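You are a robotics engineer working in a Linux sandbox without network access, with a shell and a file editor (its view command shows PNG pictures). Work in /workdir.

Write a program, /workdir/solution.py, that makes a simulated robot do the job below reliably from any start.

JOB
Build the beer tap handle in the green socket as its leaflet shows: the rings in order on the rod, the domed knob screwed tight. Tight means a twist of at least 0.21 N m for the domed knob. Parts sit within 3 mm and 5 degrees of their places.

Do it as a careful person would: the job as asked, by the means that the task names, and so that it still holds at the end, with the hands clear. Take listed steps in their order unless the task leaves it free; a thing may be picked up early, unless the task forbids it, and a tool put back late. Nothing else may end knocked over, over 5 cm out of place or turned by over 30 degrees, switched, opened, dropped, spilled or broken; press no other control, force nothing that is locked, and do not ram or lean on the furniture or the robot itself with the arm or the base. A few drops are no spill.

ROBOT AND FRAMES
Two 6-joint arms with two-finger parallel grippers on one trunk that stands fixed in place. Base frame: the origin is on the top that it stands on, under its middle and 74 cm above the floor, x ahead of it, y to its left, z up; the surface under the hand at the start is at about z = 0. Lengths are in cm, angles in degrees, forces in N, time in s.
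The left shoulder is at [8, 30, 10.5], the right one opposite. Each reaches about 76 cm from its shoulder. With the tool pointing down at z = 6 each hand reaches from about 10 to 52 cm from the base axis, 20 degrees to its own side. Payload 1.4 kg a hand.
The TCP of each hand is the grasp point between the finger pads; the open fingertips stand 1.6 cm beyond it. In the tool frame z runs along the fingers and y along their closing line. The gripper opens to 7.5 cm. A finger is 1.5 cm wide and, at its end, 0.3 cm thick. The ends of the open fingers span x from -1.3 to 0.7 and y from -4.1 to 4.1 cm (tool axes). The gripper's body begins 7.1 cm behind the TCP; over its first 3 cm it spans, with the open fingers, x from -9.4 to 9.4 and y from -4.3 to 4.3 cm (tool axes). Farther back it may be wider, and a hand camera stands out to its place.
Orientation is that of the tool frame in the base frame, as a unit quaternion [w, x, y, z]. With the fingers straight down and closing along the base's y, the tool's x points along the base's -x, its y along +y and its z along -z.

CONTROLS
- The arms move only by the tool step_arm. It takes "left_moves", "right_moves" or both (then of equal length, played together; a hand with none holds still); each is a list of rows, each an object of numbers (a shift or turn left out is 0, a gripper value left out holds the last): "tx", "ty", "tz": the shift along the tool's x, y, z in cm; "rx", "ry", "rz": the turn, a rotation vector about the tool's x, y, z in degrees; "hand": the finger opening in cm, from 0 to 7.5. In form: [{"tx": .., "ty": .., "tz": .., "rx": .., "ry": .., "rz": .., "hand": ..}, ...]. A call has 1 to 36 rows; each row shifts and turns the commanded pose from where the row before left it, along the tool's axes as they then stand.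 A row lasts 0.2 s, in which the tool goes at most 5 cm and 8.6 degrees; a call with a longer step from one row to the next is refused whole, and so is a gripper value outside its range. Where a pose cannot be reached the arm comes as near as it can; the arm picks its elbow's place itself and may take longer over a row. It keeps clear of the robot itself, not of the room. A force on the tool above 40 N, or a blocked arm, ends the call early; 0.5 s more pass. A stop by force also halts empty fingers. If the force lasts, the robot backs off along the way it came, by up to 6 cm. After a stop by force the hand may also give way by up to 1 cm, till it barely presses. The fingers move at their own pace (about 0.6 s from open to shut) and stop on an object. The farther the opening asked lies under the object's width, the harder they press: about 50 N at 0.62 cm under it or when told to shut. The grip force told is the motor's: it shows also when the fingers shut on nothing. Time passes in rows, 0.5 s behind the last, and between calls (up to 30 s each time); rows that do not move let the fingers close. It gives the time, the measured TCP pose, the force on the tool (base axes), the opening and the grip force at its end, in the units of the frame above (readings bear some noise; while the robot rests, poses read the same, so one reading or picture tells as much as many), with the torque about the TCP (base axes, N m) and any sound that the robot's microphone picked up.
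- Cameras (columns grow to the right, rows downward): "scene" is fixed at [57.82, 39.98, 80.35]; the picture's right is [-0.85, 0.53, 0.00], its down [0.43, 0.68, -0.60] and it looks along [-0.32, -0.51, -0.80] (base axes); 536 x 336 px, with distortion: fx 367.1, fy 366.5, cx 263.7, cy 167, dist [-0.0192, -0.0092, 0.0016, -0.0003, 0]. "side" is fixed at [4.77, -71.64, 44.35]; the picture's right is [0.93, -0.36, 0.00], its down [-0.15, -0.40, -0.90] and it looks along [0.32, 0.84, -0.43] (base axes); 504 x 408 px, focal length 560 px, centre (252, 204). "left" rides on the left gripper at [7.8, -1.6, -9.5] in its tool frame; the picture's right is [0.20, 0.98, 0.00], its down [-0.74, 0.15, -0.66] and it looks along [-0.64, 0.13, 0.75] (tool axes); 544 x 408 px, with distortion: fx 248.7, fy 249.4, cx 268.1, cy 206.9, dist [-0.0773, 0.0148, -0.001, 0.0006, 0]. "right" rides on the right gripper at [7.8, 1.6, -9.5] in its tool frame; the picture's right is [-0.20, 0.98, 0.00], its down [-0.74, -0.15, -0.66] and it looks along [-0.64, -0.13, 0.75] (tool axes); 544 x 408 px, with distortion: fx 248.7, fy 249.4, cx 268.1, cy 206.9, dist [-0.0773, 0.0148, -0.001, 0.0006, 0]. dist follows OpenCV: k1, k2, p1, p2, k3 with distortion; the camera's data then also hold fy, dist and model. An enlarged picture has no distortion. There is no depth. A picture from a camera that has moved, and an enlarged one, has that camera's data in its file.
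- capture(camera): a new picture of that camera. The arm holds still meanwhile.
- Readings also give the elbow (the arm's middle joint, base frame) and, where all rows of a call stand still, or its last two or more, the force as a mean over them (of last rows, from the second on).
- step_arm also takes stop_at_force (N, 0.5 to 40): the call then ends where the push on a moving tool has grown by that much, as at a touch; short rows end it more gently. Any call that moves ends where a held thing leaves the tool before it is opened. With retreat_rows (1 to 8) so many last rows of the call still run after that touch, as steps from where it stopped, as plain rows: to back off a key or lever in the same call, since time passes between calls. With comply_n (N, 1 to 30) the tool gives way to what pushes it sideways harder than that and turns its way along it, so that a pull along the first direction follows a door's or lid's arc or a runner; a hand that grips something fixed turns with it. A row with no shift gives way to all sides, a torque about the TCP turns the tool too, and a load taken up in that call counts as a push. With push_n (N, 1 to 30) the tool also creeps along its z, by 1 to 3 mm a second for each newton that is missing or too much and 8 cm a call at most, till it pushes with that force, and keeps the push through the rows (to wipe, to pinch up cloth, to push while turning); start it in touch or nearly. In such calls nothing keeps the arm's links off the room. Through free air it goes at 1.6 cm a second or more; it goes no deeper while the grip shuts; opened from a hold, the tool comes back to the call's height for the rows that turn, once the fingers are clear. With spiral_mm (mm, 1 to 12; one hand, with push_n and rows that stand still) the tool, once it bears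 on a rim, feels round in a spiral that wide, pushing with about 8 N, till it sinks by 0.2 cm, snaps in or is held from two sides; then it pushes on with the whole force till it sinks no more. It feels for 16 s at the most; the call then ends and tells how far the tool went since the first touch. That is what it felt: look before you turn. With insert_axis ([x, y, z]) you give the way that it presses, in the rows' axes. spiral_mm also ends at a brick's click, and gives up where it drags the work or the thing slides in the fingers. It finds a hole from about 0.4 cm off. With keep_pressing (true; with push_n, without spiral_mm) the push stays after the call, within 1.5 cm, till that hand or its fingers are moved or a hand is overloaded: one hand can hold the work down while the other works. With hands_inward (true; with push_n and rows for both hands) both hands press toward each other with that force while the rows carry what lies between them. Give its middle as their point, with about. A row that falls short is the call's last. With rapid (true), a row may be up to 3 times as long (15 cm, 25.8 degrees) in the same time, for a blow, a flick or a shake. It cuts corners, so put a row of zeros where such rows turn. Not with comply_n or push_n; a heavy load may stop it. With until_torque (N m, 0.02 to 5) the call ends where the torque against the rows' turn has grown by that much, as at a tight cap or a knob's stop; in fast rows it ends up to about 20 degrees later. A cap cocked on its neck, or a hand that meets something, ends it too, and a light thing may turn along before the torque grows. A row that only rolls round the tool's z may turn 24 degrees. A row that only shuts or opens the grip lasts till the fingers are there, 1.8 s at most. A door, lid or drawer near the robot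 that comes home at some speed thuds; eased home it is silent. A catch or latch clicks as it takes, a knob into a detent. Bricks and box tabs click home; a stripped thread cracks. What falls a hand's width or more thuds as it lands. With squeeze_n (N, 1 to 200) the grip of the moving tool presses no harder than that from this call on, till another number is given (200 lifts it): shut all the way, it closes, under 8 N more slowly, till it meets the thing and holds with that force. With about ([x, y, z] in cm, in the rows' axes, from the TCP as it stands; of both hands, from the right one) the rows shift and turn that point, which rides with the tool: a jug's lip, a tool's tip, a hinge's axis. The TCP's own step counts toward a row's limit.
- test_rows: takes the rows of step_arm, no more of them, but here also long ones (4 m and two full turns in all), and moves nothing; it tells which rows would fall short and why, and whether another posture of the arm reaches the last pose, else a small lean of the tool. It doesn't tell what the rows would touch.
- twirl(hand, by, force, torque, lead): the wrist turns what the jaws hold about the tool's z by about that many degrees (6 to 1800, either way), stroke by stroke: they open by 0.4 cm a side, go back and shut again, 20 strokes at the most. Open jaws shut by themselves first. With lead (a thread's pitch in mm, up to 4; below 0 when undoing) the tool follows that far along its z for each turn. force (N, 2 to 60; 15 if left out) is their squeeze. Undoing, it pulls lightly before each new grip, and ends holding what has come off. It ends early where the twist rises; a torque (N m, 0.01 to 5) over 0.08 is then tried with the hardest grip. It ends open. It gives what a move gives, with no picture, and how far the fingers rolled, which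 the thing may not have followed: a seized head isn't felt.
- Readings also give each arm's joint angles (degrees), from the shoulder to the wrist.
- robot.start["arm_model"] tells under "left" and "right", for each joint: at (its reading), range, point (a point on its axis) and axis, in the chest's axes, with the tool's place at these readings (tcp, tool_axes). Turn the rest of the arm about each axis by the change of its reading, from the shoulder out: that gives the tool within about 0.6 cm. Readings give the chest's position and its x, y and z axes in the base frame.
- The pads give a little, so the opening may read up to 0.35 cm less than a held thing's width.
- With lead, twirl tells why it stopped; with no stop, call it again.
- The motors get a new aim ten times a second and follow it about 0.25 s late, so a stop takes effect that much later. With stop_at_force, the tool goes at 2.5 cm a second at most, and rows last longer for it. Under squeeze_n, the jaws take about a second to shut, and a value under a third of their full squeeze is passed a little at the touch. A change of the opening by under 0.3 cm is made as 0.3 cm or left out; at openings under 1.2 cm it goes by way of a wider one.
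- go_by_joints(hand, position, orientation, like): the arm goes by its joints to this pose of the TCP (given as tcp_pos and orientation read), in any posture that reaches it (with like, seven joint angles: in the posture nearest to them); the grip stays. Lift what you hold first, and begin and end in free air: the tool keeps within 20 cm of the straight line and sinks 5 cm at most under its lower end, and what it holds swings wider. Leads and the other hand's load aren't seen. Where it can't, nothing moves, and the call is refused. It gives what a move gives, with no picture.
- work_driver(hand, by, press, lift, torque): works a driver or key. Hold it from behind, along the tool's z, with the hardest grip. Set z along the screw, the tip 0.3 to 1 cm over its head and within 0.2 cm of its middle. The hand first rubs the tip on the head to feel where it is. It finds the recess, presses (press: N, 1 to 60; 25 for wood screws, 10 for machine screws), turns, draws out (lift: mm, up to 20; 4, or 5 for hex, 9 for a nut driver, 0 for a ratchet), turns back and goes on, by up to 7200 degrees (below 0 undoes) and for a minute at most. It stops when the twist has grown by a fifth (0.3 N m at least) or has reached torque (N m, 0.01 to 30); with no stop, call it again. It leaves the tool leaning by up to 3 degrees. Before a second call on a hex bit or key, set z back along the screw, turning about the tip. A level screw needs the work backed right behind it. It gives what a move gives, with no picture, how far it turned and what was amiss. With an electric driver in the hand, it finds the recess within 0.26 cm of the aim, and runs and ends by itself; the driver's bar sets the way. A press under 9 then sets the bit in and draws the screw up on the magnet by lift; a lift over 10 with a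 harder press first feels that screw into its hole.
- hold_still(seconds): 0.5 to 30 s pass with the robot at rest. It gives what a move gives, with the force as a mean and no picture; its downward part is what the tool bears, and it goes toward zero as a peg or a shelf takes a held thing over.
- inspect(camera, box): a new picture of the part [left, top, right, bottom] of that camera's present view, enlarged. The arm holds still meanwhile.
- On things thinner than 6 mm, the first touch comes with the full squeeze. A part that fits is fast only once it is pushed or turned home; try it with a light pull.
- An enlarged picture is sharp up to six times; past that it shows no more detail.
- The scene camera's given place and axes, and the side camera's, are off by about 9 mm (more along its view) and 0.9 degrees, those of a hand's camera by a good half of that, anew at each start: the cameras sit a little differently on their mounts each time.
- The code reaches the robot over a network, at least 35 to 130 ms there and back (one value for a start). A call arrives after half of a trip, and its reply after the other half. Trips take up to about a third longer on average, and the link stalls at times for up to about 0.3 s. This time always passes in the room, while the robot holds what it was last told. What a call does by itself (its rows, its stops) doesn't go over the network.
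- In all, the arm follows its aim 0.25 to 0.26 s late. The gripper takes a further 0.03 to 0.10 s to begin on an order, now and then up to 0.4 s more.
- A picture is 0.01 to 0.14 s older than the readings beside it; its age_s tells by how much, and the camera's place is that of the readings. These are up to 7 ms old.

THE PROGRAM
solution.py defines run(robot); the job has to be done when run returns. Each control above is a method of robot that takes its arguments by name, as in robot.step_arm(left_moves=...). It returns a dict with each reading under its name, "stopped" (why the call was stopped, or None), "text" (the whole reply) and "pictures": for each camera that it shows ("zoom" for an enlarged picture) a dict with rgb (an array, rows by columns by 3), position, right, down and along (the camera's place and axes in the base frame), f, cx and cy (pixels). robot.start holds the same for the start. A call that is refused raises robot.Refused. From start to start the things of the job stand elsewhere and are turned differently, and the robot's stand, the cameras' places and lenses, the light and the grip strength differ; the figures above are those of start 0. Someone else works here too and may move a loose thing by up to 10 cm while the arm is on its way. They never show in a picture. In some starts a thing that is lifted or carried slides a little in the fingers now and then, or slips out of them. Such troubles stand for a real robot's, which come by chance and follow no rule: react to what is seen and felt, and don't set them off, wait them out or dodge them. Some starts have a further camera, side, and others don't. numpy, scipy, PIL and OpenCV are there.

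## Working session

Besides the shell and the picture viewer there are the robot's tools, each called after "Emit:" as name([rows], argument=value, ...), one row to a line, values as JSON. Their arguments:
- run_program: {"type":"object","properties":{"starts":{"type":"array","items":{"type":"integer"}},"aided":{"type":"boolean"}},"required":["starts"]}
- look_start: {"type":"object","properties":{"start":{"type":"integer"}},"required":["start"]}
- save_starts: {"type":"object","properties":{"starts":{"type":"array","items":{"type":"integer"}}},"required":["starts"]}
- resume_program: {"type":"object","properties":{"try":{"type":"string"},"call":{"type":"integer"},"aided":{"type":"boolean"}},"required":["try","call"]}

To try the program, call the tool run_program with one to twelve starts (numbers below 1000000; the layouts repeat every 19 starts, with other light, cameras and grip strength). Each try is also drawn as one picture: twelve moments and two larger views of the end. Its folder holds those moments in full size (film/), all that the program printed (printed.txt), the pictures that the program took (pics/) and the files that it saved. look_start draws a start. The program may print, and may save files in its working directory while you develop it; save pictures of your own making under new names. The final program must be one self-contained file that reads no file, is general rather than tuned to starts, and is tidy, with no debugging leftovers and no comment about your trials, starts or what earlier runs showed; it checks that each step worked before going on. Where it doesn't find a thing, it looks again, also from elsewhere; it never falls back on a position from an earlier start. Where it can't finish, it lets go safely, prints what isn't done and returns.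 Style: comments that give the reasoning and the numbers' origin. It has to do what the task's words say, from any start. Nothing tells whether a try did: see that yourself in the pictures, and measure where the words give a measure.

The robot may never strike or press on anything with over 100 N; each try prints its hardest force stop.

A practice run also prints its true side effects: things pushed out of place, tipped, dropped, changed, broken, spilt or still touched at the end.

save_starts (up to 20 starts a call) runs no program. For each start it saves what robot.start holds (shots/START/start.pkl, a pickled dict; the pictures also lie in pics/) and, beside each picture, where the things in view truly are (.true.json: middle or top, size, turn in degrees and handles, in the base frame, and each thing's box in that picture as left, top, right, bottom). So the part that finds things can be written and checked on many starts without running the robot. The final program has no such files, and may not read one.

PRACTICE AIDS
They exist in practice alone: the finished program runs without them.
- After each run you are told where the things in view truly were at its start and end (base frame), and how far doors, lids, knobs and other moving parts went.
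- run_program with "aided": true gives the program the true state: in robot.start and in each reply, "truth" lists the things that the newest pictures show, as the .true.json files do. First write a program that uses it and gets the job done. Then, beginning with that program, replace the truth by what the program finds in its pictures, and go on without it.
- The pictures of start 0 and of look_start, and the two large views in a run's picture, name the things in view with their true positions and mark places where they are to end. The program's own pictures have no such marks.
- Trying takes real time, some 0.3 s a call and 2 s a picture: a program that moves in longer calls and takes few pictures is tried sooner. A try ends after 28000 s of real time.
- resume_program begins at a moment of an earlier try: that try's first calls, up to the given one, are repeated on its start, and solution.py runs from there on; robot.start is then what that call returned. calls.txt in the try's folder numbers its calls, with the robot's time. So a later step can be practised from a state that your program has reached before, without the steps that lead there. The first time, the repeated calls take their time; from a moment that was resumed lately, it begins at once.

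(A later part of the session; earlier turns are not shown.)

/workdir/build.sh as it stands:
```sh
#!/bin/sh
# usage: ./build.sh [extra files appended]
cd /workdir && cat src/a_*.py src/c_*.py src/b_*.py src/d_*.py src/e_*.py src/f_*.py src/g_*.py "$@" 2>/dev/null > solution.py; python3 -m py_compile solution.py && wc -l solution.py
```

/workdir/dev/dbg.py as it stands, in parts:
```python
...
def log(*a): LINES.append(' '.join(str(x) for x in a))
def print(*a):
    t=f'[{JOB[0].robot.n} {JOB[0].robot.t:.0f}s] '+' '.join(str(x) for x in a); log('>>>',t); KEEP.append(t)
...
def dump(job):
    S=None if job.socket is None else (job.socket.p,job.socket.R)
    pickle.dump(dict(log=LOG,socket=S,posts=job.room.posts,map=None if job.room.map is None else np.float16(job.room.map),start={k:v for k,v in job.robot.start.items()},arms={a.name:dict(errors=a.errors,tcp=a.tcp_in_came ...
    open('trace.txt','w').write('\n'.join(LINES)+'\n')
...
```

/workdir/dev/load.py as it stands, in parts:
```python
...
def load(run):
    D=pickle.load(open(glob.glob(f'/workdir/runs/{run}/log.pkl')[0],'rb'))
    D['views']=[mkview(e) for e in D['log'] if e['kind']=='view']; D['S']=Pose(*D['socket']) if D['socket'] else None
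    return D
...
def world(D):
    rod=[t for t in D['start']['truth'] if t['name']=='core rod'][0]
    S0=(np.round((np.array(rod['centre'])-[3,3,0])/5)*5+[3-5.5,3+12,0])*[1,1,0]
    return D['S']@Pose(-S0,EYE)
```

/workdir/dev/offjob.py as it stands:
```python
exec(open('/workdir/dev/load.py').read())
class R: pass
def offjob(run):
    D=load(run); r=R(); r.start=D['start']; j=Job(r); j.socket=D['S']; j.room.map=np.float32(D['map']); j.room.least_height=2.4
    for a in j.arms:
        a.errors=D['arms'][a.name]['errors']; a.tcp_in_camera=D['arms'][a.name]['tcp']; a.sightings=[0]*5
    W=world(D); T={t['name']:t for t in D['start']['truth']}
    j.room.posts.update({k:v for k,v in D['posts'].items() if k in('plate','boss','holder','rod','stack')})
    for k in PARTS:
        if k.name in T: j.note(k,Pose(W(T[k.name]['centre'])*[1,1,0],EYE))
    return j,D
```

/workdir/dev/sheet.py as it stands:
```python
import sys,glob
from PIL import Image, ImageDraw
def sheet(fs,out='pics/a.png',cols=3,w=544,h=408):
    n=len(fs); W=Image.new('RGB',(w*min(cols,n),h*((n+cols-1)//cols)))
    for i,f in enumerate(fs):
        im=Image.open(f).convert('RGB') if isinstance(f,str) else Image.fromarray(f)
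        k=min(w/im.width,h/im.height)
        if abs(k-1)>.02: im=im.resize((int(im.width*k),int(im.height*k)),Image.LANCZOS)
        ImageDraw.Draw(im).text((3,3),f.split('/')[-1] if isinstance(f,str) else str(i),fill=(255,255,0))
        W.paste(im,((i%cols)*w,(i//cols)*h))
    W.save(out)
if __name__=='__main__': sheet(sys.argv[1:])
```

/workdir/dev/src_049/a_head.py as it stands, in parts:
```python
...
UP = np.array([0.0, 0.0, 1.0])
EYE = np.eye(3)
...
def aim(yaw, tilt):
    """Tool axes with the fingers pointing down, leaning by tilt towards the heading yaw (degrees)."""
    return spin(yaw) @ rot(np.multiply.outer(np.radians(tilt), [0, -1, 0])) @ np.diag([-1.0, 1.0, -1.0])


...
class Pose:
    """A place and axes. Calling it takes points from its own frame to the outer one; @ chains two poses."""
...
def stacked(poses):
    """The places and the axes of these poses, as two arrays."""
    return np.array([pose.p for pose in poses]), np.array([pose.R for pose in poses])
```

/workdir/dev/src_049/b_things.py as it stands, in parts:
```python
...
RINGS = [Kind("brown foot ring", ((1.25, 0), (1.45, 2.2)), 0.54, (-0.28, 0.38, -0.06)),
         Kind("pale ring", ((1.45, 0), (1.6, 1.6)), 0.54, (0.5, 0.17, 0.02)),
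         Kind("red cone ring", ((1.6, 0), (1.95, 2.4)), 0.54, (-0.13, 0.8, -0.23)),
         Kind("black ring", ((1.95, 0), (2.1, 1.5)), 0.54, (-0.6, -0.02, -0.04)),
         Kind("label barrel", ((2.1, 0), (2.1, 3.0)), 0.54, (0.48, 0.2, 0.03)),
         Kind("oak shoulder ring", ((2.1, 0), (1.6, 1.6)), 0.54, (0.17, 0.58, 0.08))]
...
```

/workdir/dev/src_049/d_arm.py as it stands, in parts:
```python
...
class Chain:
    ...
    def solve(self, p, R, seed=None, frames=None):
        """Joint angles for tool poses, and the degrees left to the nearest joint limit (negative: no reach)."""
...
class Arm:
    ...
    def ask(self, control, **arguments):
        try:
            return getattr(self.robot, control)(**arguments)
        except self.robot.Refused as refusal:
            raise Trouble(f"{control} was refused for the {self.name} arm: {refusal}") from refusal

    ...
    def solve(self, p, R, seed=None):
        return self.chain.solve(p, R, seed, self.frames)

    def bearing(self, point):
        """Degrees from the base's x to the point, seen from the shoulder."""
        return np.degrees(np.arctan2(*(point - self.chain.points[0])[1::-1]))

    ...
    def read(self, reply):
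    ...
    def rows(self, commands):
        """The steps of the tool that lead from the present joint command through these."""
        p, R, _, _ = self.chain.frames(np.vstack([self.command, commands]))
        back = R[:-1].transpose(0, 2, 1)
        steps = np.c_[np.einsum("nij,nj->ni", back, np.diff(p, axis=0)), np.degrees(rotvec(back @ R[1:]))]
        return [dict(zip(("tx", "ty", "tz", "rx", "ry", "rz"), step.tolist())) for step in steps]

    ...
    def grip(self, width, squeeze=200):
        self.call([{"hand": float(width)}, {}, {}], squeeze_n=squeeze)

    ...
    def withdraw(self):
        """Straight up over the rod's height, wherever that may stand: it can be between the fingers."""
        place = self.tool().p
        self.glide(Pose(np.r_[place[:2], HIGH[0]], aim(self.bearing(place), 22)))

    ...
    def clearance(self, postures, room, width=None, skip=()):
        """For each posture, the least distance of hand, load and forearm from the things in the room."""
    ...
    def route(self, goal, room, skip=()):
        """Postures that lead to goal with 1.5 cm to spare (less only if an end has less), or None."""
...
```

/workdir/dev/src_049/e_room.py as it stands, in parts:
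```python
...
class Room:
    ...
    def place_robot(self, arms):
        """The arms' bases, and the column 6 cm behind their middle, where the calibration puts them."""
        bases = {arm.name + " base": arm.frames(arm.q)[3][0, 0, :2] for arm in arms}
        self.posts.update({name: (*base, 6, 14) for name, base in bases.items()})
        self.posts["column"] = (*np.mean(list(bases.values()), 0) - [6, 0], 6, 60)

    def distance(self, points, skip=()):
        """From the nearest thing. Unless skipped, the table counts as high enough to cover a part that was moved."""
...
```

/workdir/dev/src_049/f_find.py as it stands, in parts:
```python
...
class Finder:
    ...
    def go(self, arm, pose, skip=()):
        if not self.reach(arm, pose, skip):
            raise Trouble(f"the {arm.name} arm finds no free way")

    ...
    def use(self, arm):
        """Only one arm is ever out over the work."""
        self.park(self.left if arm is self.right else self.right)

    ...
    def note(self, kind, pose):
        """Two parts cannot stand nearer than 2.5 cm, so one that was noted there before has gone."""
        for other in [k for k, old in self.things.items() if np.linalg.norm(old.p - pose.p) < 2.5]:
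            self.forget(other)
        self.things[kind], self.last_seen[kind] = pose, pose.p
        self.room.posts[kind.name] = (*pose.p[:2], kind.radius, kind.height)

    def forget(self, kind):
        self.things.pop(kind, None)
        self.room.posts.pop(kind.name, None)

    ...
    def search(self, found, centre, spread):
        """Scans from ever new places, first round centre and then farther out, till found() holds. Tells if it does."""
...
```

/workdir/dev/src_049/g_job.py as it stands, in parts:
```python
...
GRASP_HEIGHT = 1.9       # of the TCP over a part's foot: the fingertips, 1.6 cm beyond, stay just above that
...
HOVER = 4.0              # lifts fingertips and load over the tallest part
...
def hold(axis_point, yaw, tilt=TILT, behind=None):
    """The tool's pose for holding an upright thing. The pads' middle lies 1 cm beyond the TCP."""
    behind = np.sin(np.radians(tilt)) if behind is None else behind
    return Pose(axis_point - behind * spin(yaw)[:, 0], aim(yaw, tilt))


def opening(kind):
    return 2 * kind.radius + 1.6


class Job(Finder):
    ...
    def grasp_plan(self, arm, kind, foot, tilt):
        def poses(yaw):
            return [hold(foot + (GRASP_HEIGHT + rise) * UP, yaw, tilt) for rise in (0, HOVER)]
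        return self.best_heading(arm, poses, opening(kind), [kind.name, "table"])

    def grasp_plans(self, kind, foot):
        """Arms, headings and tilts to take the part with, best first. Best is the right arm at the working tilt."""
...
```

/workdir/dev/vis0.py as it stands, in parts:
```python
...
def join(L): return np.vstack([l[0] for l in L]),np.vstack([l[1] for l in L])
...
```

View /workdir/pics/a.png

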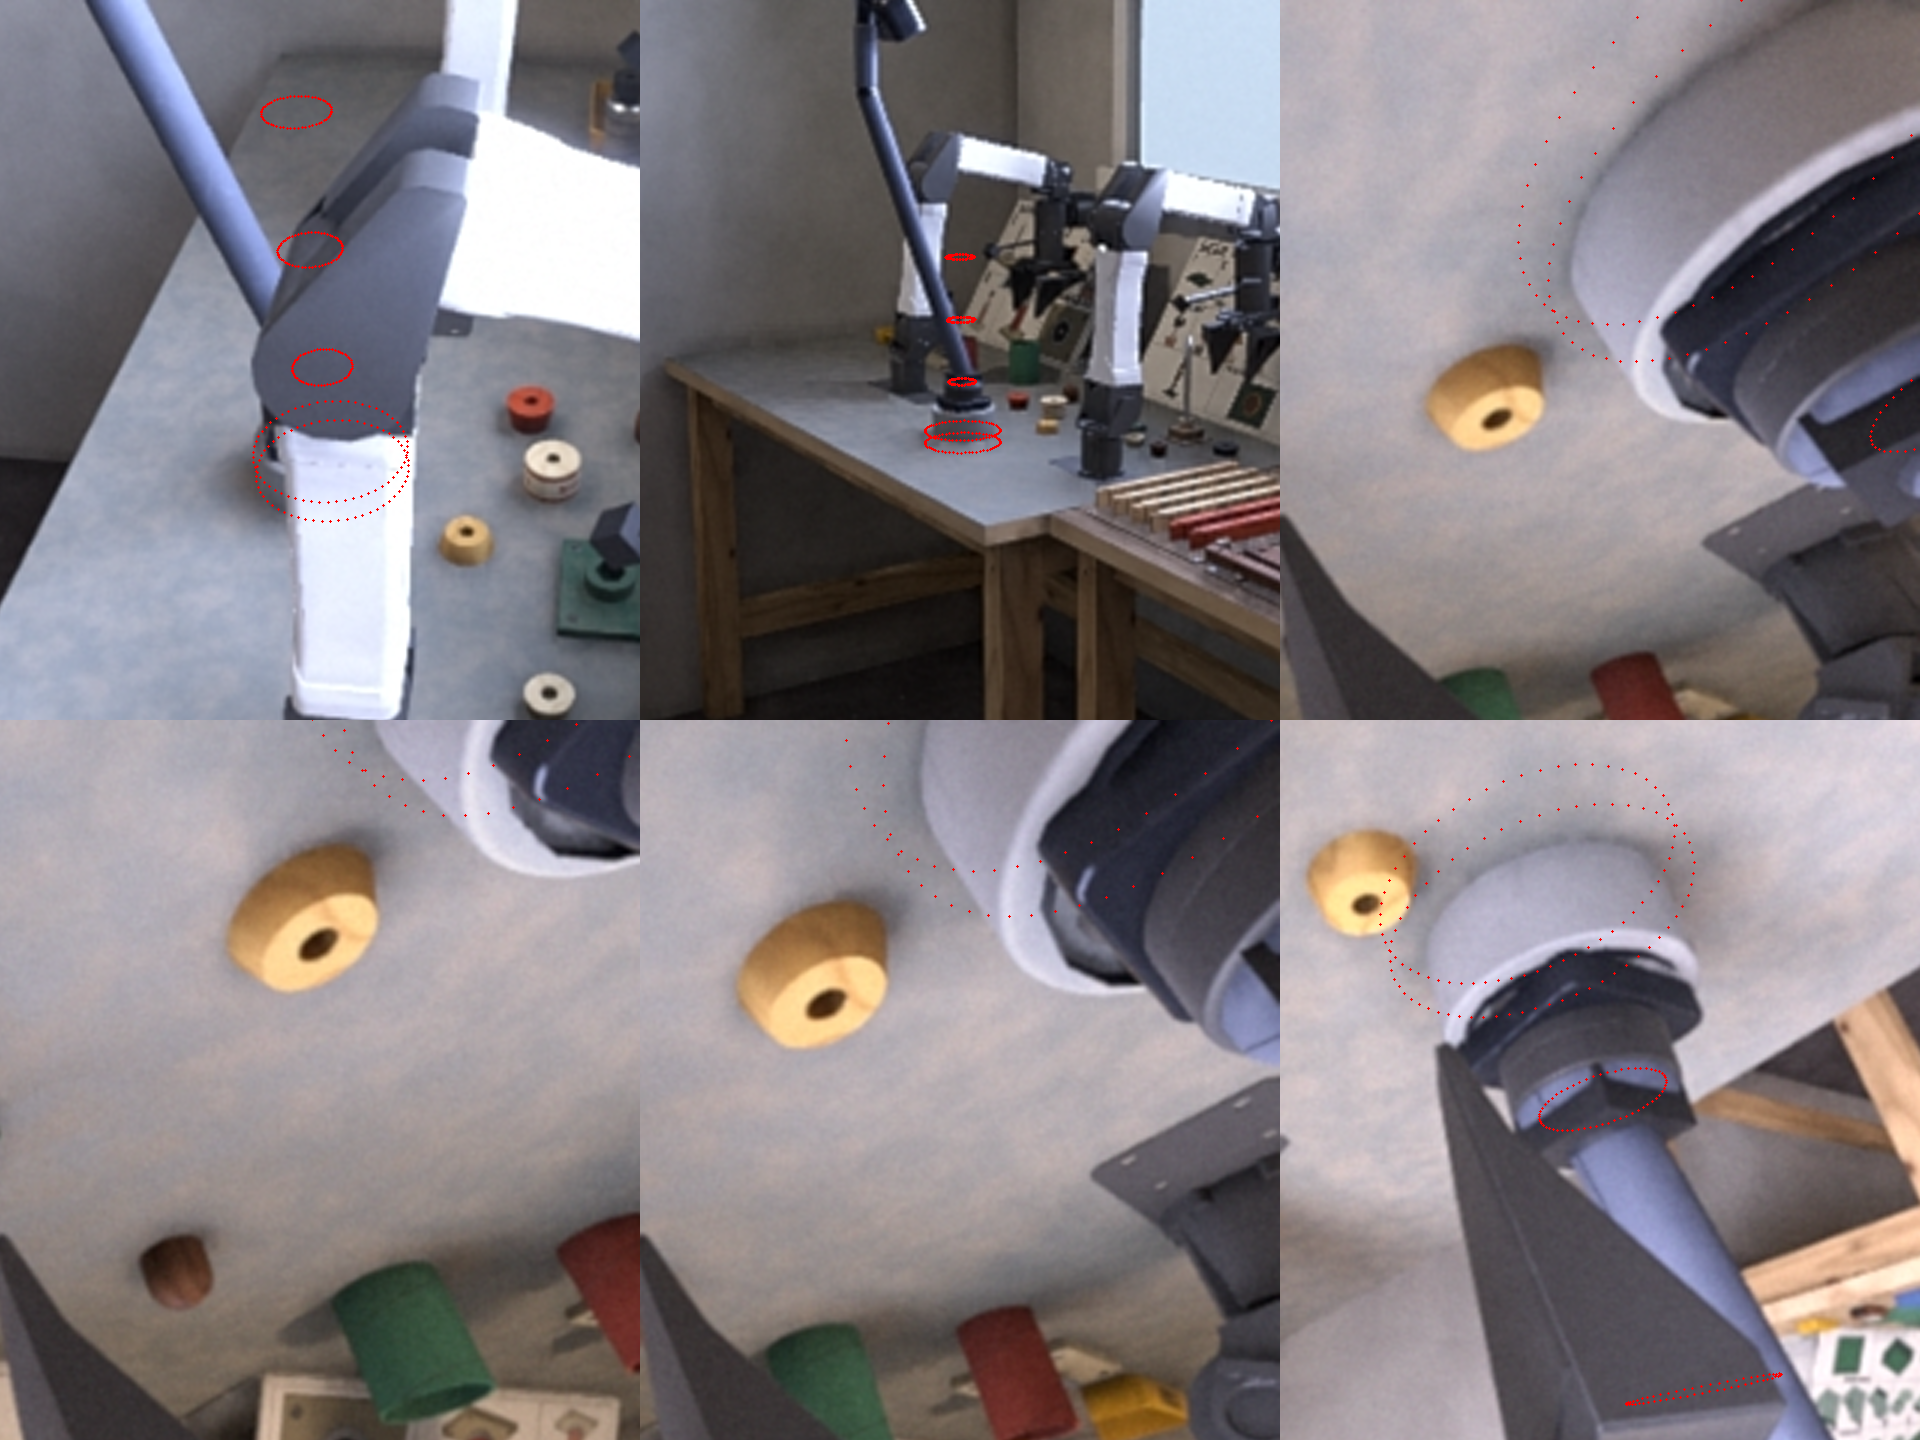

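```bash
cd /workdir; cat dev/load.py; cat > dev/t61.py <<'EOF'
exec(open('/workdir/dev/offjob.py').read())
import sys
j,D=offjob('049_107')
for a in j.arms: a.errors=np.zeros((5,6))
j.room.map=None; j.room.posts={}; j.room.place_robot(j.arms); print(j.room.posts)
if len(sys.argv)>1:
    j.room.posts.pop('column'); j.room.posts.update(foot=(0,0,5.1,4.8),clamp=(0,0,4.4,11),pole=(-2.5,0,5,60))
k=RINGS[-1]
xs=np.arange(4,20,1.5)
print('     ',' '.join('%4.1f'%x for x in xs))
for y in np.r_[np.arange(-48,-9,3),np.arange(-9,10,1.5)]:
    row=[]
    for x in xs:
        f=np.array([x,y,0.])
        if j.room.distance(f[None]+UP,['table'])[0]<2.1: row.append('   #'); continue
        p=next(j.grasp_plans(k,f),None)
        row.append('   .' if p is None else ' %s%2d'%(p[0].name[0],p[2]) if p[2]>-10 else '%s%3d'%(p[0].name[0],p[2]))
    print('%5.1f'%y,' '.join(row))
EOF
(time python3 dev/t61.py > /tmp/o1.txt) 2>&1 | grep real & python3 dev/t61.py 1 > /tmp/o2.txt; wait; paste /tmp/o1.txt /tmp/o2.txt
```

```text
import glob,pickle,sys,time
sys.path.insert(0,'/workdir/dev')
from sheet import sheet
for f in sorted(glob.glob('/workdir/src/[ac]_*.py'))+sorted(glob.glob('/workdir/src/[bdefg]_*.py')): exec(compile(open(f).read(),f,'exec'))
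np.set_printoptions(precision=2,suppress=True,linewidth=170)
def mkview(e):
    v=View(dict(rgb=e['rgb'],position=e['pose'][0],right=e['pose'][1][:,0],down=e['pose'][1][:,1],along=e['pose'][1][:,2],f=e['f'][0],fy=e['f'][1],cx=e['c'][0]+.5,cy=e['c'][1]+.5,dist=e['dist']))
    v.hidden=np.unpackbits(e['hidden'])[:v.hidden.size].reshape(v.hidden.shape); v.q=e['q']; v.e=e; return v
def load(run):
    D=pickle.load(open(glob.glob(f'/workdir/runs/{run}/log.pkl')[0],'rb'))
    D['views']=[mkview(e) for e in D['log'] if e['kind']=='view']; D['S']=Pose(*D['socket']) if D['socket'] else None
    return D
def draw(v,P,im=None,col=(0,255,255)):
    im=v.rgb.copy() if im is None else im
    for u in v.pixels(P):
        if 0<=u[0]<im.shape[1]-1 and 0<=u[1]<im.shape[0]-1: im[int(round(u[1])),int(round(u[0]))]=col
    return im
def pfit(curves,x0,sig,spans=(10,8,6,4,3,2,2)):
    x=np.array(x0,float); xp=x.copy(); sig=np.array(sig,float)
    pix=lambda x:np.vstack([v.pixels(r[:,:3]) for v,r in curves(x)])
    for span in spans:
        N=[];G=[];W=[]
        for v,r in curves(x):
            uv,n=v.normals(r[:,:3],r[:,3:]); g,w=v.edges(uv,n,span); N.append(n);G.append(g);W.append(w)
        N=np.vstack(N);G=np.concatenate(G);W=np.concatenate(W); u0=pix(x)
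        J=np.array([((pix(x+np.eye(len(x))[i]*1e-5)-u0)*N).sum(1)/1e-5 for i in range(len(x))]).T; d=np.zeros(len(x))
        for it in range(8):
            w=W/(1+((J@d-G)/max(.5,span/4))**2)**2; H=J.T@(J*w[:,None])+np.diag(1/sig**2); d=np.linalg.solve(H,J.T@(w*G)-(x-xp)/sig**2)
        x=x+d
    return x,np.mean((np.abs(J@d-G)<1)&(W>.2)),np.sqrt(np.diag(np.linalg.inv(H)))
def world(D):
    rod=[t for t in D['start']['truth'] if t['name']=='core rod'][0]
    S0=(np.round((np.array(rod['centre'])-[3,3,0])/5)*5+[3-5.5,3+12,0])*[1,1,0]
    return D['S']@Pose(-S0,EYE)
real	0m0.537sTraceback (most recent call last):
  File "/workdir/dev/t61.py", line 3, in <module>
    j,D=offjob('049_107')
        ~~~~~~^^^^^^^^^^^
  File "<string>", line 4, in offjob
  File "<string>", line 10, in load
IndexError: list index out of range
```

```bash
cd /workdir; sed -i "s/049_107/049_start107/" dev/t61.py
(time python3 dev/t61.py > /tmp/o1.txt) 2>&1 | grep real & python3 dev/t61.py 1 > /tmp/o2.txt; wait; head -1 /tmp/o1.txt; paste <(tail -n +2 /tmp/o1.txt) <(tail -n +2 /tmp/o2.txt)
```

```text
real	0m29.364s
{'right base': (np.float64(5.99), np.float64(-30.0), 6, 14), 'left base': (np.float64(5.99), np.float64(30.0), 6, 14), 'column': (np.float64(-0.009999999999999787), np.float64(0.0), 6, 60)}
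       4.0  5.5  7.0  8.5 10.0 11.5 13.0 14.5 16.0 17.5 19.0	       4.0  5.5  7.0  8.5 10.0 11.5 13.0 14.5 16.0 17.5 19.0
-48.0  r25  r25  r25  r25  r25  r25  r25  r25  r25  r25  r25	-48.0  r25  r25  r25  r25  r25  r25  r25  r25  r25  r25  r25
-45.0  r25  r25  r25  r25  r25  r25  r25  r25  r25  r25  r25	-45.0  r25  r25  r25  r25  r25  r25  r25  r25  r25  r25  r25
-42.0 r-10 r-10 r-10 r-10  r 0  r25  r25  r25  r25  r25  r25	-42.0 r-10 r-10 r-10 r-10  r 0  r25  r25  r25  r25  r25  r25
-39.0 r-10 r-10 r-10 r-10 r-10 r-20 r-20  r 0  r25  r25  r25	-39.0 r-10 r-10 r-10 r-10 r-10 r-20 r-20  r 0  r25  r25  r25
-36.0    #    #    #    #    #    . r-10 r-20 r-10  r 0  r25	-36.0    #    #    #    #    #    . r-10 r-20 r-10  r 0  r25
-33.0    #    #    #    #    #    #    # r-10 r-10 r-10  r25	-33.0    #    #    #    #    #    #    # r-10 r-10 r-10  r25
-30.0    #    #    #    #    #    #    #    . r-10 r-10  r 0	-30.0    #    #    #    #    #    #    #    . r-10 r-10  r 0
-27.0    #    #    #    #    #    #    # r-10 r-10 r-10  r25	-27.0    #    #    #    #    #    #    # r-10 r-10 r-10  r25
-24.0    #    #    #    #    #    .  l42  l42  l42  r 0  r25	-24.0    #    #    #    #    #    .  l42  l42  l42  r 0  r25
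-21.0 r-10 r-20 r-10 r-10  l42  l42  l42  l42  r25  r25  r25	-21.0 r-10 r-20  l42  l42  l42  l42  l42  l42  r25  r25  r25
-18.0 r-10 r-10 r-10 r-10  r 0  r25  r25  r25  r25  r25  r25	-18.0 r-10 r-10  l42  l42  l35  r25  r25  r25  r25  r25  r25
-15.0  r25  r25  r25  r25  r25  r25  r25  r25  r25  r25  r25	-15.0  r25  r25  r25  r25  r25  r25  r25  r25  r25  r25  r25
-12.0 r-20  r42  r25  r25  r25  r25  r25  r25  r25  r25  r25	-12.0  r25  r25  r25  r25  r25  r25  r25  r25  r25  r25  r25
 -9.0  r42  r42  r42  r35  r25  r25  r25  r25  r25  r25  r25	 -9.0  r42  r25  r25  r25  r25  r25  r25  r25  r25  r25  r25
 -7.5    .  r42  r42  r42  r25  r25  r25  r25  r25  r25  r25	 -7.5  r42  r42  r42  r25  r25  r25  r25  r25  r25  r25  r25
 -6.0    #    .  r42  r42  r42  r25  r25  r25  r25  r25  r25	 -6.0  r42  r42  r42  r42  r25  r25  r25  r25  r25  r25  r25
 -4.5    #    #    .  r42  r42  r25  r25  r25  r25  r25  r25	 -4.5    #    #  r42  r42  r25  r25  r25  r25  r25  r25  r25
 -3.0    #    #    #  r42  r42  r42  r25  r25  r25  r25  r25	 -3.0    #    #  r42  r42  r25  r25  r25  r25  r25  r25  r25
 -1.5    #    #    #  r42 l-28  r42  r25  r25  r25  r25  r25	 -1.5    #    #    #  r42  r42  r25  r25  r25  r25  r25  r25
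  0.0    #    #    #    . l-28 l-28  r25  r25  r25  r25  r25	  0.0    #    #    # l-28  r42  r25  r25  r25  r25  r25  r25
  1.5    #    #    #  l42 r-28  l42  r25  r25  r25  r25  r25	  1.5    #    #    #  l42  l42  r25  r25  r25  r25  r25  r25
  3.0    #    #    #  l42  l42  l42  r25  r25  r25  r25  r25	  3.0    #    #  l42  l42  r25  r25  r25  r25  r25  r25  r25
  4.5    #    #    .  l42  l42  r25  r25  r25  r25  r25  r25	  4.5    #    #  l42  l42  r25  r25  r25  r25  r25  r25  r25
  6.0    #    .  l42  l42  l42  r25  r25  r25  r25  r25  r25	  6.0  l42  l42  l42  l42  r25  r25  r25  r25  r25  r25  r25
  7.5    .  l42  l42  l42  r25  r25  r25  r25  r25  r25  r25	  7.5  l42  l42  l42  r25  r25  r25  r25  r25  r25  r25  r25
  9.0  l42  l42  l42  l35  r25  r25  r25  r25  r25  r25  r25	  9.0  l42  l42  r25  r25  r25  r25  r25  r25  r25  r25  r25
```

```bash
cd /workdir; cat > dev/exp18.py <<'EOF'

# map the robot's own verdict on grasps of the oak ring
_approach=Job.approach
def approach(self,kind,foot):
    if kind is RINGS[-1]:
        res=[]
        log('foot',foot,'posts',{k:np.round(v,1) for k,v in self.room.posts.items()})
        for arm,yaw,tilt in self.grasp_plans(kind,foot):
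            hover,grasp=(hold(foot+(GRASP_HEIGHT+r)*UP,yaw,tilt) for r in (HOVER,0))
            self.use(arm); arm.grip(opening(kind))
            q,_=arm.solve(*stacked([hover,grasp]))
            log('PLAN',arm.name,yaw,tilt,'route',arm.route(q[0],self.room) is not None,arm.ask('test_rows',**{arm.name+'_moves':arm.rows(q)})['text'][:400])
        for arm in self.arms:
            self.use(arm); arm.grip(opening(kind))
            for tilt in (-28,-10,10,25,35,42,50):
                for yaw in arm.bearing(foot)+np.arange(-135,136,15):
                    poses=[hold(foot+(GRASP_HEIGHT+r)*UP,yaw,tilt) for r in (HOVER,0)]
                    q,s=arm.solve(*stacked(poses))
                    if s.min()<3: continue
                    try: t=arm.ask('test_rows',**{arm.name+'_moves':arm.rows(q)})['text']
                    except Trouble as e: t=str(e)
                    res.append((arm.name,tilt,yaw,q,t))
        pickle.dump((foot,res),open('res.pkl','wb'))
        raise KeyError('done')
    return _approach(self,kind,foot)
Job.approach=approach
EOF
./build.sh dev/dbg.py dev/exp18.py
```

```text
2006 solution.py
```

Emit:
run_program(starts=[112], aided=true)

```text
start 112: the program ran to its end; ended at 420 s after 583 calls; force stops 0; side effects: none; picture: runs/051_start112/film.png
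truly, at the start (base frame, cm): core rod middle [28.0, -22.0, 8.6], turned -70.0 degrees; brown foot ring middle [18.6, -27.3, 1.1], turned 32.0 degrees; pale ring middle [18.8, -20.6, 0.8], turned 148.0 degrees; red cone ring middle [15.6, 8.6, 1.2], turned -76.0 degrees; black ring middle [27.9, -32.0, 0.8], turned -74.0 degrees; label barrel middle [17.8, 1.0, 1.5], turned -15.0 degrees; oak shoulder ring middle [11.9, -6.3, 0.8], turned -94.0 degrees; domed knob middle [25.8, 7.9, 1.6], turned 9.0 degrees; wide green sleeve middle [26.5, 24.0, 3.8], turned 90.0 degrees; red sleeve middle [19.5, 33.0, 3.8], turned 90.0 degrees; black thumb nut middle [22.5, 46.0, 12.5], turned -90.0 degrees; clamp washer middle [22.5, 46.0, 10.7], turned 90.0 degrees; worn sleeve middle [22.5, 46.0, 6.2], turned 90.0 degrees; leaflet middle [46.9, 46.0, 13.3], turned -90.0 degrees; leaflet middle [47.4, -13.5, 13.3], turned -90.0 degrees; pale slat middle [6.9, -45.6, 2.3], turned 0.0 degrees
truly, at the end (base frame, cm): core rod middle [22.5, -10.0, 9.2], turned -90.0 degrees; brown foot ring middle [22.5, -10.1, 5.1], turned 74.0 degrees; pale ring middle [22.5, -10.0, 7.0], turned 121.0 degrees; red cone ring middle [22.5, -10.0, 9.0], turned -110.0 degrees; black ring middle [22.5, -10.0, 10.9], turned -1.0 degrees; label barrel middle [22.5, -10.0, 13.2], turned -23.0 degrees; oak shoulder ring middle [11.9, -6.3, 0.8], turned -94.0 degrees; domed knob middle [25.8, 7.9, 1.6], turned 9.0 degrees; black thumb nut middle [22.5, 46.0, 12.5], turned -90.0 degrees; clamp washer middle [22.5, 46.0, 10.7], turned 90.0 degrees; red sleeve middle [19.5, 33.0, 3.8], turned 90.0 degrees; wide green sleeve middle [26.5, 24.0, 3.8], turned 90.0 degrees; handle peg middle [24.0, -58.3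, 3.2], turned -90.0 degrees; pale slat middle [6.9, -45.6, 2.3], turned 0.0 degrees; pale slat middle [6.9, -49.8, 2.3], turned 0.0 degrees; leaflet middle [46.9, 46.0, 13.3], turned -90.0 degrees
[579 412s] Giving up: 'done'. Not done: oak shoulder ring, domed knob. cpu 26
```

```bash
cd /workdir; grep -n "PLAN\|^foot" runs/051_start112/trace.txt | cut -c1-330; python3 - <<'EOF'
import pickle,collections,re
foot,res=pickle.load(open('runs/051_start112/res.pkl','rb'))
print(foot,len(res))
c=collections.Counter(re.sub(r'-?\d+\.?\d*','#',t)[:260] for *_,t in res)
for t,n in c.most_common(12): print(n,t)
for a in('right','left'):
  for tilt in (-28,-10,10,25,35,42,50):
    print(a,tilt,' '.join('%d%s'%(y,'x' if 'fall short' in t else '') for n,ti,y,q,t in res if n==a and ti==tilt))
EOF
```

```text
125:foot [12.42 -4.05 -0.02] posts {'right base': array([  5.6, -27.4,   6. ,  14. ]), 'left base': array([ 8.1, 32.2,  6. , 14. ]), 'column': array([ 0.8,  2.4,  6. , 60. ]), 'plate': array([22.8, -7.9,  5.4,  1.1]), 'boss': array([22.8, -7.9,  2. ,  2.4]), 'domed knob': array([26.4, 10.1,  1.6,  3.2]), 'oak shoulder ring': arr
126:PLAN right 61.98342587505441 25 route True every row is in reach
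127:PLAN right 61.98342587505441 25 route True every row is in reach
128:PLAN right 61.46242061932075 10 route True every row is in reach
129:PLAN right 61.10037751907626 0 route True every row is in reach
130:PLAN right 62.30040314026792 35 route True right hand would fall short: row 2 (row 2: the arm would meet the robot's body; short by 0.7 cm and 0.0 degrees; no clear posture reaches the last pose from here; it does with the tool turned by [-6.0, -11.0, -8.0] degrees about the base axes)
131:PLAN left -120.01791007714617 25 route True every row is in reach
132:PLAN right 55.73946313590383 -10 route True every row is in reach
133:PLAN left -115.26437306783407 35 route True every row is in reach
134:PLAN left -115.42056912182602 42 route True every row is in reach
135:PLAN right 62.50145534857383 42 route True right hand would fall short: row 2 (row 2: the arm would meet the robot's body; short by 2.4 cm and 0.0 degrees; no clear posture reaches the last pose from here; it does with the tool turned by [-6.0, -10.0, -10.0] degrees about the base axes)
136:PLAN right 60.39061471486893 -20 route True every row is in reach
137:PLAN left -79.6122451670312 10 route True every row is in reach
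138:PLAN left -79.32992722575187 0 route True every row is in reach
139:PLAN left -79.04813250109567 -10 route True every row is in reach
140:PLAN right 45.12728208265284 -28 route True every row is in reach
141:PLAN left 31.430687720695488 -28 route True every row is in reach
142:PLAN left 41.22458894479847 -20 route True every row is in reach
[12.4181616  -4.05467944 -0.01840696] 189
119 every row is in reach
15 right hand would fall short: row #, # (row #: the arm would meet the robot's body; short by # cm and # degrees; no clear posture reaches the last pose from here; it does with the tool turned by [#, #, #] degrees about the base axes)
10 left hand would fall short: row #, # (row #: the arm would meet the robot's body; short by # cm and # degrees; no clear posture reaches the last pose from here; it does with the tool turned by [#, #, #] degrees about the base axes)
8 left hand would fall short: row #, # (row #: joint # at its end (# is at the shoulder); short by # cm and # degrees; another posture of the arm reaches the last pose)
7 right hand would fall short: row # (row #: the arm would meet the robot's body; short by # cm and # degrees; no clear posture reaches the last pose from here; it does with the tool turned by [#, #, #] degrees about the base axes)
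7 left hand would fall short: row #, # (row #: the arm would meet the robot's body; short by # cm and # degrees; another posture of the arm reaches the last pose)
6 right hand would fall short: row #, # (row #: joint # at its end (# is at the shoulder); short by # cm and # degrees; another posture of the arm reaches the last pose)
5 right hand would fall short: row #, # (row #: the arm would meet the robot's body; short by # cm and # degrees; another posture of the arm reaches the last pose)
3 right hand would fall short: row #, # (row #: joint # at its end (# is at the shoulder); short by # cm and # degrees; no clear posture reaches the last pose from here; it does with the tool turned by [#, #, #] degrees about the base axes)
3 left hand would fall short: row #, # (row #: joint # at its end (# is at the shoulder); short by # cm and # degrees; no clear posture reaches the last pose from here; it does with the tool turned by [#, #, #] degrees about the base axes)
2 right hand would fall short: row #, # (row #: joint #, # at its end (# is at the shoulder); short by # cm and # degrees; no clear posture reaches the last pose from here; it does with the tool turned by [#, #, #] degrees about the base axes)
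2 left hand would fall short: row # (row #: the arm would meet the robot's body; short by # cm and # degrees; no clear posture reaches the last pose from here; it does with the tool turned by [#, #, #] degrees about the base axes)
right -28 -58 -43 -28 -13 1 16 31 46 106x 121x 136x 151x 166x 181x 196x 211x
right -10 -43 -28 -13 1 16 31 46 61 76 91 106 121x 136x 151x 166x 181x 196x
right 10 -28 -13 1 16 31 46 61 76 91 106 121 136 151 166x 181x
right 25 -28x -13x 1 16 31 46 61 76 91x 106 121 136 151 166x
right 35 -13x 1 16 31 46 61 76x 91x 106x 121 136 151 166x
right 42 -13x 1x 16 31 46 61x 76x 91x 106x 121 136 151
right 50 1x 16x 31 46 61x 76x 91x 106x 121x 136 151
left -28 -199x -184x -169x -154 -4 10 25 40
left -10 -199x -184x -169x -154 -139 -124 -109 -94 -79 -64 -49 -34 -19 -4 10 25
left 10 -184x -169x -154 -139 -124 -109 -94 -79 -64 -49 -34 -19 -4 10 25
left 25 -184x -169x -154 -139 -124 -109 -94 -79 -64 -49x -34x -19x -4x 10
left 35 -169x -154 -139 -124 -109 -94 -79 -64 -49x -34x -19x -4x 10
left 42 -169x -154 -139 -124 -109 -94 -79 -64x -49x -34x -19x -4x 10x
left 50 -169x -154 -139 -124 -109 -94 -79 -64x -49x -34x -19x -4x
```

```bash
cd /workdir; cat > dev/exp19.py <<'EOF'

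import pickle
def run(robot):
    j=Job(robot); j.room.least_height=2.4
    j.room.posts.pop('column'); j.room.posts.update(foot=(0,0,5.1,4.8),clamp=(0,0,4.4,11),pole=(-2.5,0,5,60))
    k=RINGS[-1]; res=[]
    for a in j.arms: a.withdraw()
    arm=j.right; j.use(arm); arm.grip(opening(k))
    j.go(arm,Pose(np.array([20,-8,12.]),aim(55,20)))
    for foot in ([9.1,-.3,0],[8,0,0],[7.3,-3,0],[7.3,3,0],[10.5,0,0],[5,-6,0]):
        foot=np.array(foot)
        for tilt in (-40,-28,-15,0,12,25,35,45,55):
            for yaw in arm.bearing(foot)+np.arange(-130,131,10):
                poses=[hold(foot+(GRASP_HEIGHT+r)*UP,yaw,tilt) for r in (HOVER,0)]
                q,s=arm.solve(*stacked(poses))
                c=arm.clearance(q,j.room,opening(k),['table']).min()
                if s.min()<3 or c<0: continue
                way=np.vstack([np.linspace(arm.q,q[0],7)[1:],q[1:]])
                try: t=arm.ask('test_rows',**{arm.name+'_moves':arm.rows(way)})['text']
                except Trouble as e: t=str(e)
                res.append((tuple(foot),tilt,yaw,q,c,t))
    pickle.dump(res,open('res.pkl','wb'))
EOF
./build.sh dev/exp19.py
```

```text
1929 solution.py
```

Emit:
run_program(starts=[0], aided=true)

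```text
start 0: the program ran to its end; ended at 28 s after 245 calls; force stops 0; side effects: none; picture: runs/052_start0/film.png
truly, at the start (base frame, cm): core rod middle [43.0, -17.0, 8.6], turned -70.0 degrees; brown foot ring middle [47.5, 15.1, 1.1], turned -168.0 degrees; pale ring middle [30.0, -23.8, 0.8], turned 115.0 degrees; red cone ring middle [34.4, -16.8, 1.2], turned 39.0 degrees; black ring middle [37.5, 13.4, 0.8], turned 108.0 degrees; label barrel middle [45.2, 6.8, 1.5], turned 135.0 degrees; oak shoulder ring middle [33.5, 5.3, 0.8], turned -136.0 degrees; domed knob middle [46.0, 20.6, 1.6], turned -18.0 degrees; wide green sleeve middle [41.5, 29.0, 3.8], turned 90.0 degrees; red sleeve middle [34.5, 38.0, 3.8], turned 90.0 degrees; worn sleeve middle [37.5, 51.0, 6.2], turned 90.0 degrees; pale slat middle [21.9, -40.6, 2.3], turned 0.0 degrees; handle peg middle [39.0, -53.3, 3.2], turned -90.0 degrees; pale slat middle [21.9, -44.8, 2.3], turned 0.0 degrees; pale slat middle [21.9, -49.0, 2.3], turned 0.0 degrees; leaflet middle [60.4, -9.3, 13.3], turned -91.0 degrees
truly, at the end (base frame, cm): core rod middle [43.0, -17.0, 8.6], turned -70.0 degrees; brown foot ring middle [47.5, 15.1, 1.1], turned -168.0 degrees; pale ring middle [30.0, -23.8, 0.8], turned 115.0 degrees; red cone ring middle [34.4, -16.8, 1.2], turned 39.0 degrees; black ring middle [37.5, 13.4, 0.8], turned 108.0 degrees; label barrel middle [45.2, 6.8, 1.5], turned 135.0 degrees; oak shoulder ring middle [33.5, 5.3, 0.8], turned -136.0 degrees; domed knob middle [46.0, 20.6, 1.6], turned -18.0 degrees; red sleeve middle [34.5, 38.0, 3.8], turned 90.0 degrees; worn sleeve middle [37.5, 51.0, 6.2], turned 90.0 degrees; wide green sleeve middle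 [41.5, 29.0, 3.8], turned 90.0 degrees; pale slat middle [21.9, -40.6, 2.3], turned 0.0 degrees; pale slat middle [21.9, -44.8, 2.3], turned 0.0 degrees; leaflet middle [60.4, -9.3, 13.3], turned -91.0 degrees; leaflet middle [61.9, 51.0, 13.3], turned -90.0 degrees; pale slat middle [21.9, -49.0, 2.3], turned 0.0 degrees
```

```bash
cd /workdir; python3 - <<'EOF'
import pickle,collections,re,glob
res=pickle.load(open(sorted(glob.glob('runs/05*_start0/res.pkl'))[-1],'rb'))
print(len(res))
def v(t):
    if 'fall short' not in t: return ''
    rows=re.search(r'fall short: row ([\d, ]+)',t).group(1)
    m=re.search(r'short by ([\d.]+)',t)
    return ('x' if '7' in rows else 'p')+(m.group(1) if m else '')
for f in dict.fromkeys(r[0] for r in res):
  print([float(x) for x in f])
  for tilt in dict.fromkeys(r[1] for r in res):
    l=' '.join('%d(%.1f)%s'%(y,c,v(t)) for ff,ti,y,q,c,t in res if ff==f and ti==tilt)
    if l: print('  ',tilt,l)
EOF
```

```text
240
[9.1, -0.3, 0.0]
   -40 -45(1.4) -35(1.9) -25(2.4) -15(3.0) -5(3.5) 4(3.4) 14(2.9)
   -28 -45(1.5) -35(1.9) -25(2.5) -15(2.5) -5(2.3) 4(2.3) 14(1.8) 24(1.4) 34(1.3)
   -15 -35(2.0) -25(0.9) 44(0.3) 54(1.1) 64(0.6) 74(0.1)x1.0
   0 -35(0.8) 54(0.5)
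   25 174(0.0) 184(0.0)
   35 144(0.2) 154(0.9) 164(1.0) 174(1.4)
   45 114(0.0) 124(0.5) 134(1.2) 144(1.7) 154(2.2) 164(2.7) 174(3.2)
   55 94(0.0) 104(0.5) 114(0.7) 124(1.0) 134(1.3) 144(1.8) 154(2.3) 164(2.8)
[8.0, 0.0, 0.0]
   -40 -43(0.4) -33(0.9) -23(1.4) -13(1.9) -3(2.5) 6(2.3) 16(1.8)
   -28 -43(0.4) -33(0.9) -23(1.5) -13(1.4) -3(1.2) 6(1.2) 16(0.7) 26(0.3) 36(0.2)
   -15 -33(1.0) 56(0.0)p0.6
   0 -33(0.1)
   35 156(0.2) 166(0.4) 176(1.0)
   45 136(0.2)x3.5 146(0.7) 156(1.2) 166(1.8) 176(2.3)
   55 136(0.3) 146(0.7) 156(1.3) 166(1.8)
[7.3, -3.0, 0.0]
   -40 -42(1.5) -32(2.0) -22(2.5) -12(2.1) -2(1.5) 7(1.0) 17(0.5)
   -28 -42(1.5) -32(1.2) -22(1.0) -12(0.9) -2(0.6) 7(0.1) 27(0.1)x4.1
   35 137(0.0) 147(0.5) 157(1.0) 167(0.6) 177(0.2)
   45 117(0.2) 127(0.8) 137(1.3) 147(1.8) 157(2.4) 167(1.9)
   55 117(0.3) 127(0.8) 137(1.3) 147(1.9) 157(2.4)
[7.3, 3.0, 0.0]
   -40 -22(0.3)x3.8 -12(0.7) -2(1.3) 7(1.8)
   -28 -22(0.3)x4.0 -12(0.8) -2(1.3) 7(1.0) 17(0.9) 27(0.8)
   -15 -22(0.4) -12(0.3)
   0 -22(0.1)x2.5 -12(0.1)
   35 177(0.2) 187(0.3)
   45 157(0.1)x3.7 167(0.6) 177(1.1)
   55 157(0.1)x3.5 167(0.6)
[10.5, 0.0, 0.0]
   -40 -48(2.6) -38(3.0) -28(3.5) -18(4.1) -8(4.6) 1(4.9) 11(4.4)
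   -28 -48(2.7) -38(3.1) -28(3.6) -18(4.0) -8(3.7) 1(3.7) 11(3.4) 21(2.9) 31(2.7)
   -15 -38(3.0) -28(2.3) -18(1.6) -8(0.9) 1(0.8) 11(0.5) 21(0.1) 31(0.4) 41(1.1) 51(1.8) 61(2.2) 71(1.7) 81(1.3) 91(0.9) 101(0.6)
   0 -38(2.2) -28(0.7) 51(0.8) 61(1.5) 71(1.0) 81(0.8) 91(0.8) 101(0.6) 111(0.1)
   25 71(0.3) 81(0.7) 91(0.8) 101(0.6) 111(0.1) 151(0.0) 161(0.0) 171(0.1) 181(0.7)
   35 71(0.1)x0.6 81(0.7) 91(0.8) 101(0.6) 111(0.2) 121(0.2) 131(0.3) 141(0.9) 151(1.2) 161(1.6) 171(2.1)
   45 71(0.1)x1.0 81(0.7) 91(0.8) 101(0.9) 111(1.0) 121(1.3) 131(1.9) 141(2.4) 151(3.0) 161(3.7) 171(4.1)
   55 71(0.1)x1.5 81(0.7) 91(1.1) 101(1.5) 111(2.1) 121(2.2) 131(2.5) 141(2.9) 151(3.4) 161(3.9)
   12 -28(0.7) 51(0.8) 61(0.5) 71(0.4) 81(0.7) 91(0.8) 101(0.6) 111(0.1)
[5.0, -6.0, 0.0]
   -40 -37(1.8) -27(1.3) -17(0.8) -7(0.3)x3.8
   -28 -37(0.3) -27(0.2)
   35 132(0.4) 142(0.3) 152(0.2)
   45 102(0.2)x3.7 112(1.1)x3.6 122(1.8) 132(2.2) 142(1.6) 152(1.1) 162(0.6) 172(0.1)x3.7
   55 102(0.9)x2.2 112(1.4)x2.2 122(2.0) 132(2.2) 142(1.7) 152(1.2) 162(0.6)
```

```bash
cd /workdir; cat > dev/t62.py <<'EOF'
exec(open('/workdir/dev/offjob.py').read())
j,D=offjob('051_start112'); W=world(D)
for k in RINGS: j.forget(k)
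j.room.place_robot(j.arms); k=RINGS[-1]; foot=W([9.1,-.3,0])*[1,1,0]; j.note(k,Pose(foot,EYE))
print(foot,{n:np.round(v,1) for n,v in j.room.posts.items()})
for a in j.arms:
    rest = Pose(a.chain.points[0] * [1, 1, 0] + [19, 7 * a.side, 22], aim(15 * a.side, 25)); a.q=a.solve(rest.p,rest.R)[0][0]; a.width=opening(k)
def show():
  for arm in j.arms:
    for tilt in (-40,-28,-20,-10,0,10,25,35,42,50,55):
        yaw,m=j.grasp_plan(arm,k,foot,tilt)
        if m<0: continue
        q,_=arm.solve(*stacked([hold(foot+(GRASP_HEIGHT+r)*UP,yaw,tilt) for r in (HOVER,0)]))
        t=time.time(); r=arm.route(q[0],j.room)
        print(arm.name,tilt,round(yaw),'merit %.2f'%m,'clear',arm.clearance(q,j.room,opening(k),['table',k.name]),'route',None if r is None else len(r),'%.1fs'%(time.time()-t))
show()
if 'column' in j.room.posts:
  x,y,_,_=j.room.posts.pop('column'); j.room.posts.update(foot=(x,y,5.1,4.8),clamp=(x,y,4.4,11),pole=(x-2.5,y,5,60)); print('new'); show()
EOF
python3 dev/t62.py
```

```text
[9.61 2.04 0.  ] {'right base': array([  5.6, -27.3,   6. ,  14. ]), 'left base': array([ 8.1, 32.2,  6. , 14. ]), 'column': array([ 0.9,  2.5,  6. , 60. ]), 'plate': array([22.8, -7.9,  5.4,  1.1]), 'boss': array([22.8, -7.9,  2. ,  2.4]), 'holder': array([ 28.1, -19.9,   3.2,   2. ]), 'rod': array([22.8, -7.9,  0.6, 17.4]), 'stack': array([22.8, -7.9,  2.1, 14.7]), 'domed knob': array([26.5,  9.9,  1.6,  3.2]), 'oak shoulder ring': array([9.6, 2. , 2.1, 1.6])}
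right -40 12 merit 1.89 clear [1.12 1.12] route None 2.0s
right 42 175 merit 1.07 clear [0.33 0.33] route 4 0.6s
left -40 14 merit 2.94 clear [1.47 1.47] route 2 0.0s
left -28 38 merit 1.31 clear [0.34 0.34] route 2 0.0s
left 50 -159 merit 2.31 clear [0.73 0.73] route 2 0.0s
left 55 -159 merit 2.35 clear [1.08 0.9 ] route 2 0.0s
new
right -40 12 merit 2.66 clear [2.57 1.89] route 4 1.1s
right -28 13 merit 2.80 clear [1.63 1.63] route None 5.2s
right -20 -22 merit 2.42 clear [1. 1.] route 4 0.2s
right -10 53 merit 2.23 clear [0.77 0.67] route 4 0.3s
right 0 -36 merit 1.19 clear [1.51 0.59] route 4 0.4s
right 35 170 merit 2.45 clear [1.95 1.07] route 4 3.3s
right 42 135 merit 2.12 clear [0.4 0.4] route 4 0.2s
right 50 120 merit 2.31 clear [0.85 0.51] route 4 0.1s
right 55 120 merit 2.33 clear [0.99 0.52] route 4 0.1s
left -40 19 merit 3.68 clear [2.25 2.24] route 2 0.0s
left -28 18 merit 3.74 clear [2.3 2.3] route 2 0.0s
left -20 28 merit 3.20 clear [1.81 1.81] route 2 0.0s
left -10 -57 merit 2.39 clear [0.82 0.77] route 4 0.0s
left 0 32 merit 1.40 clear [1.57 0.8 ] route 2 0.0s
left 35 -169 merit 2.55 clear [1.65 1.03] route 2 0.0s
left 42 -159 merit 2.88 clear [1.97 1.3 ] route 2 0.0s
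left 50 -149 merit 3.01 clear [1.58 1.37] route 2 0.0s
left 55 -149 merit 3.00 clear [1.68 1.36] route 2 0.0s
```

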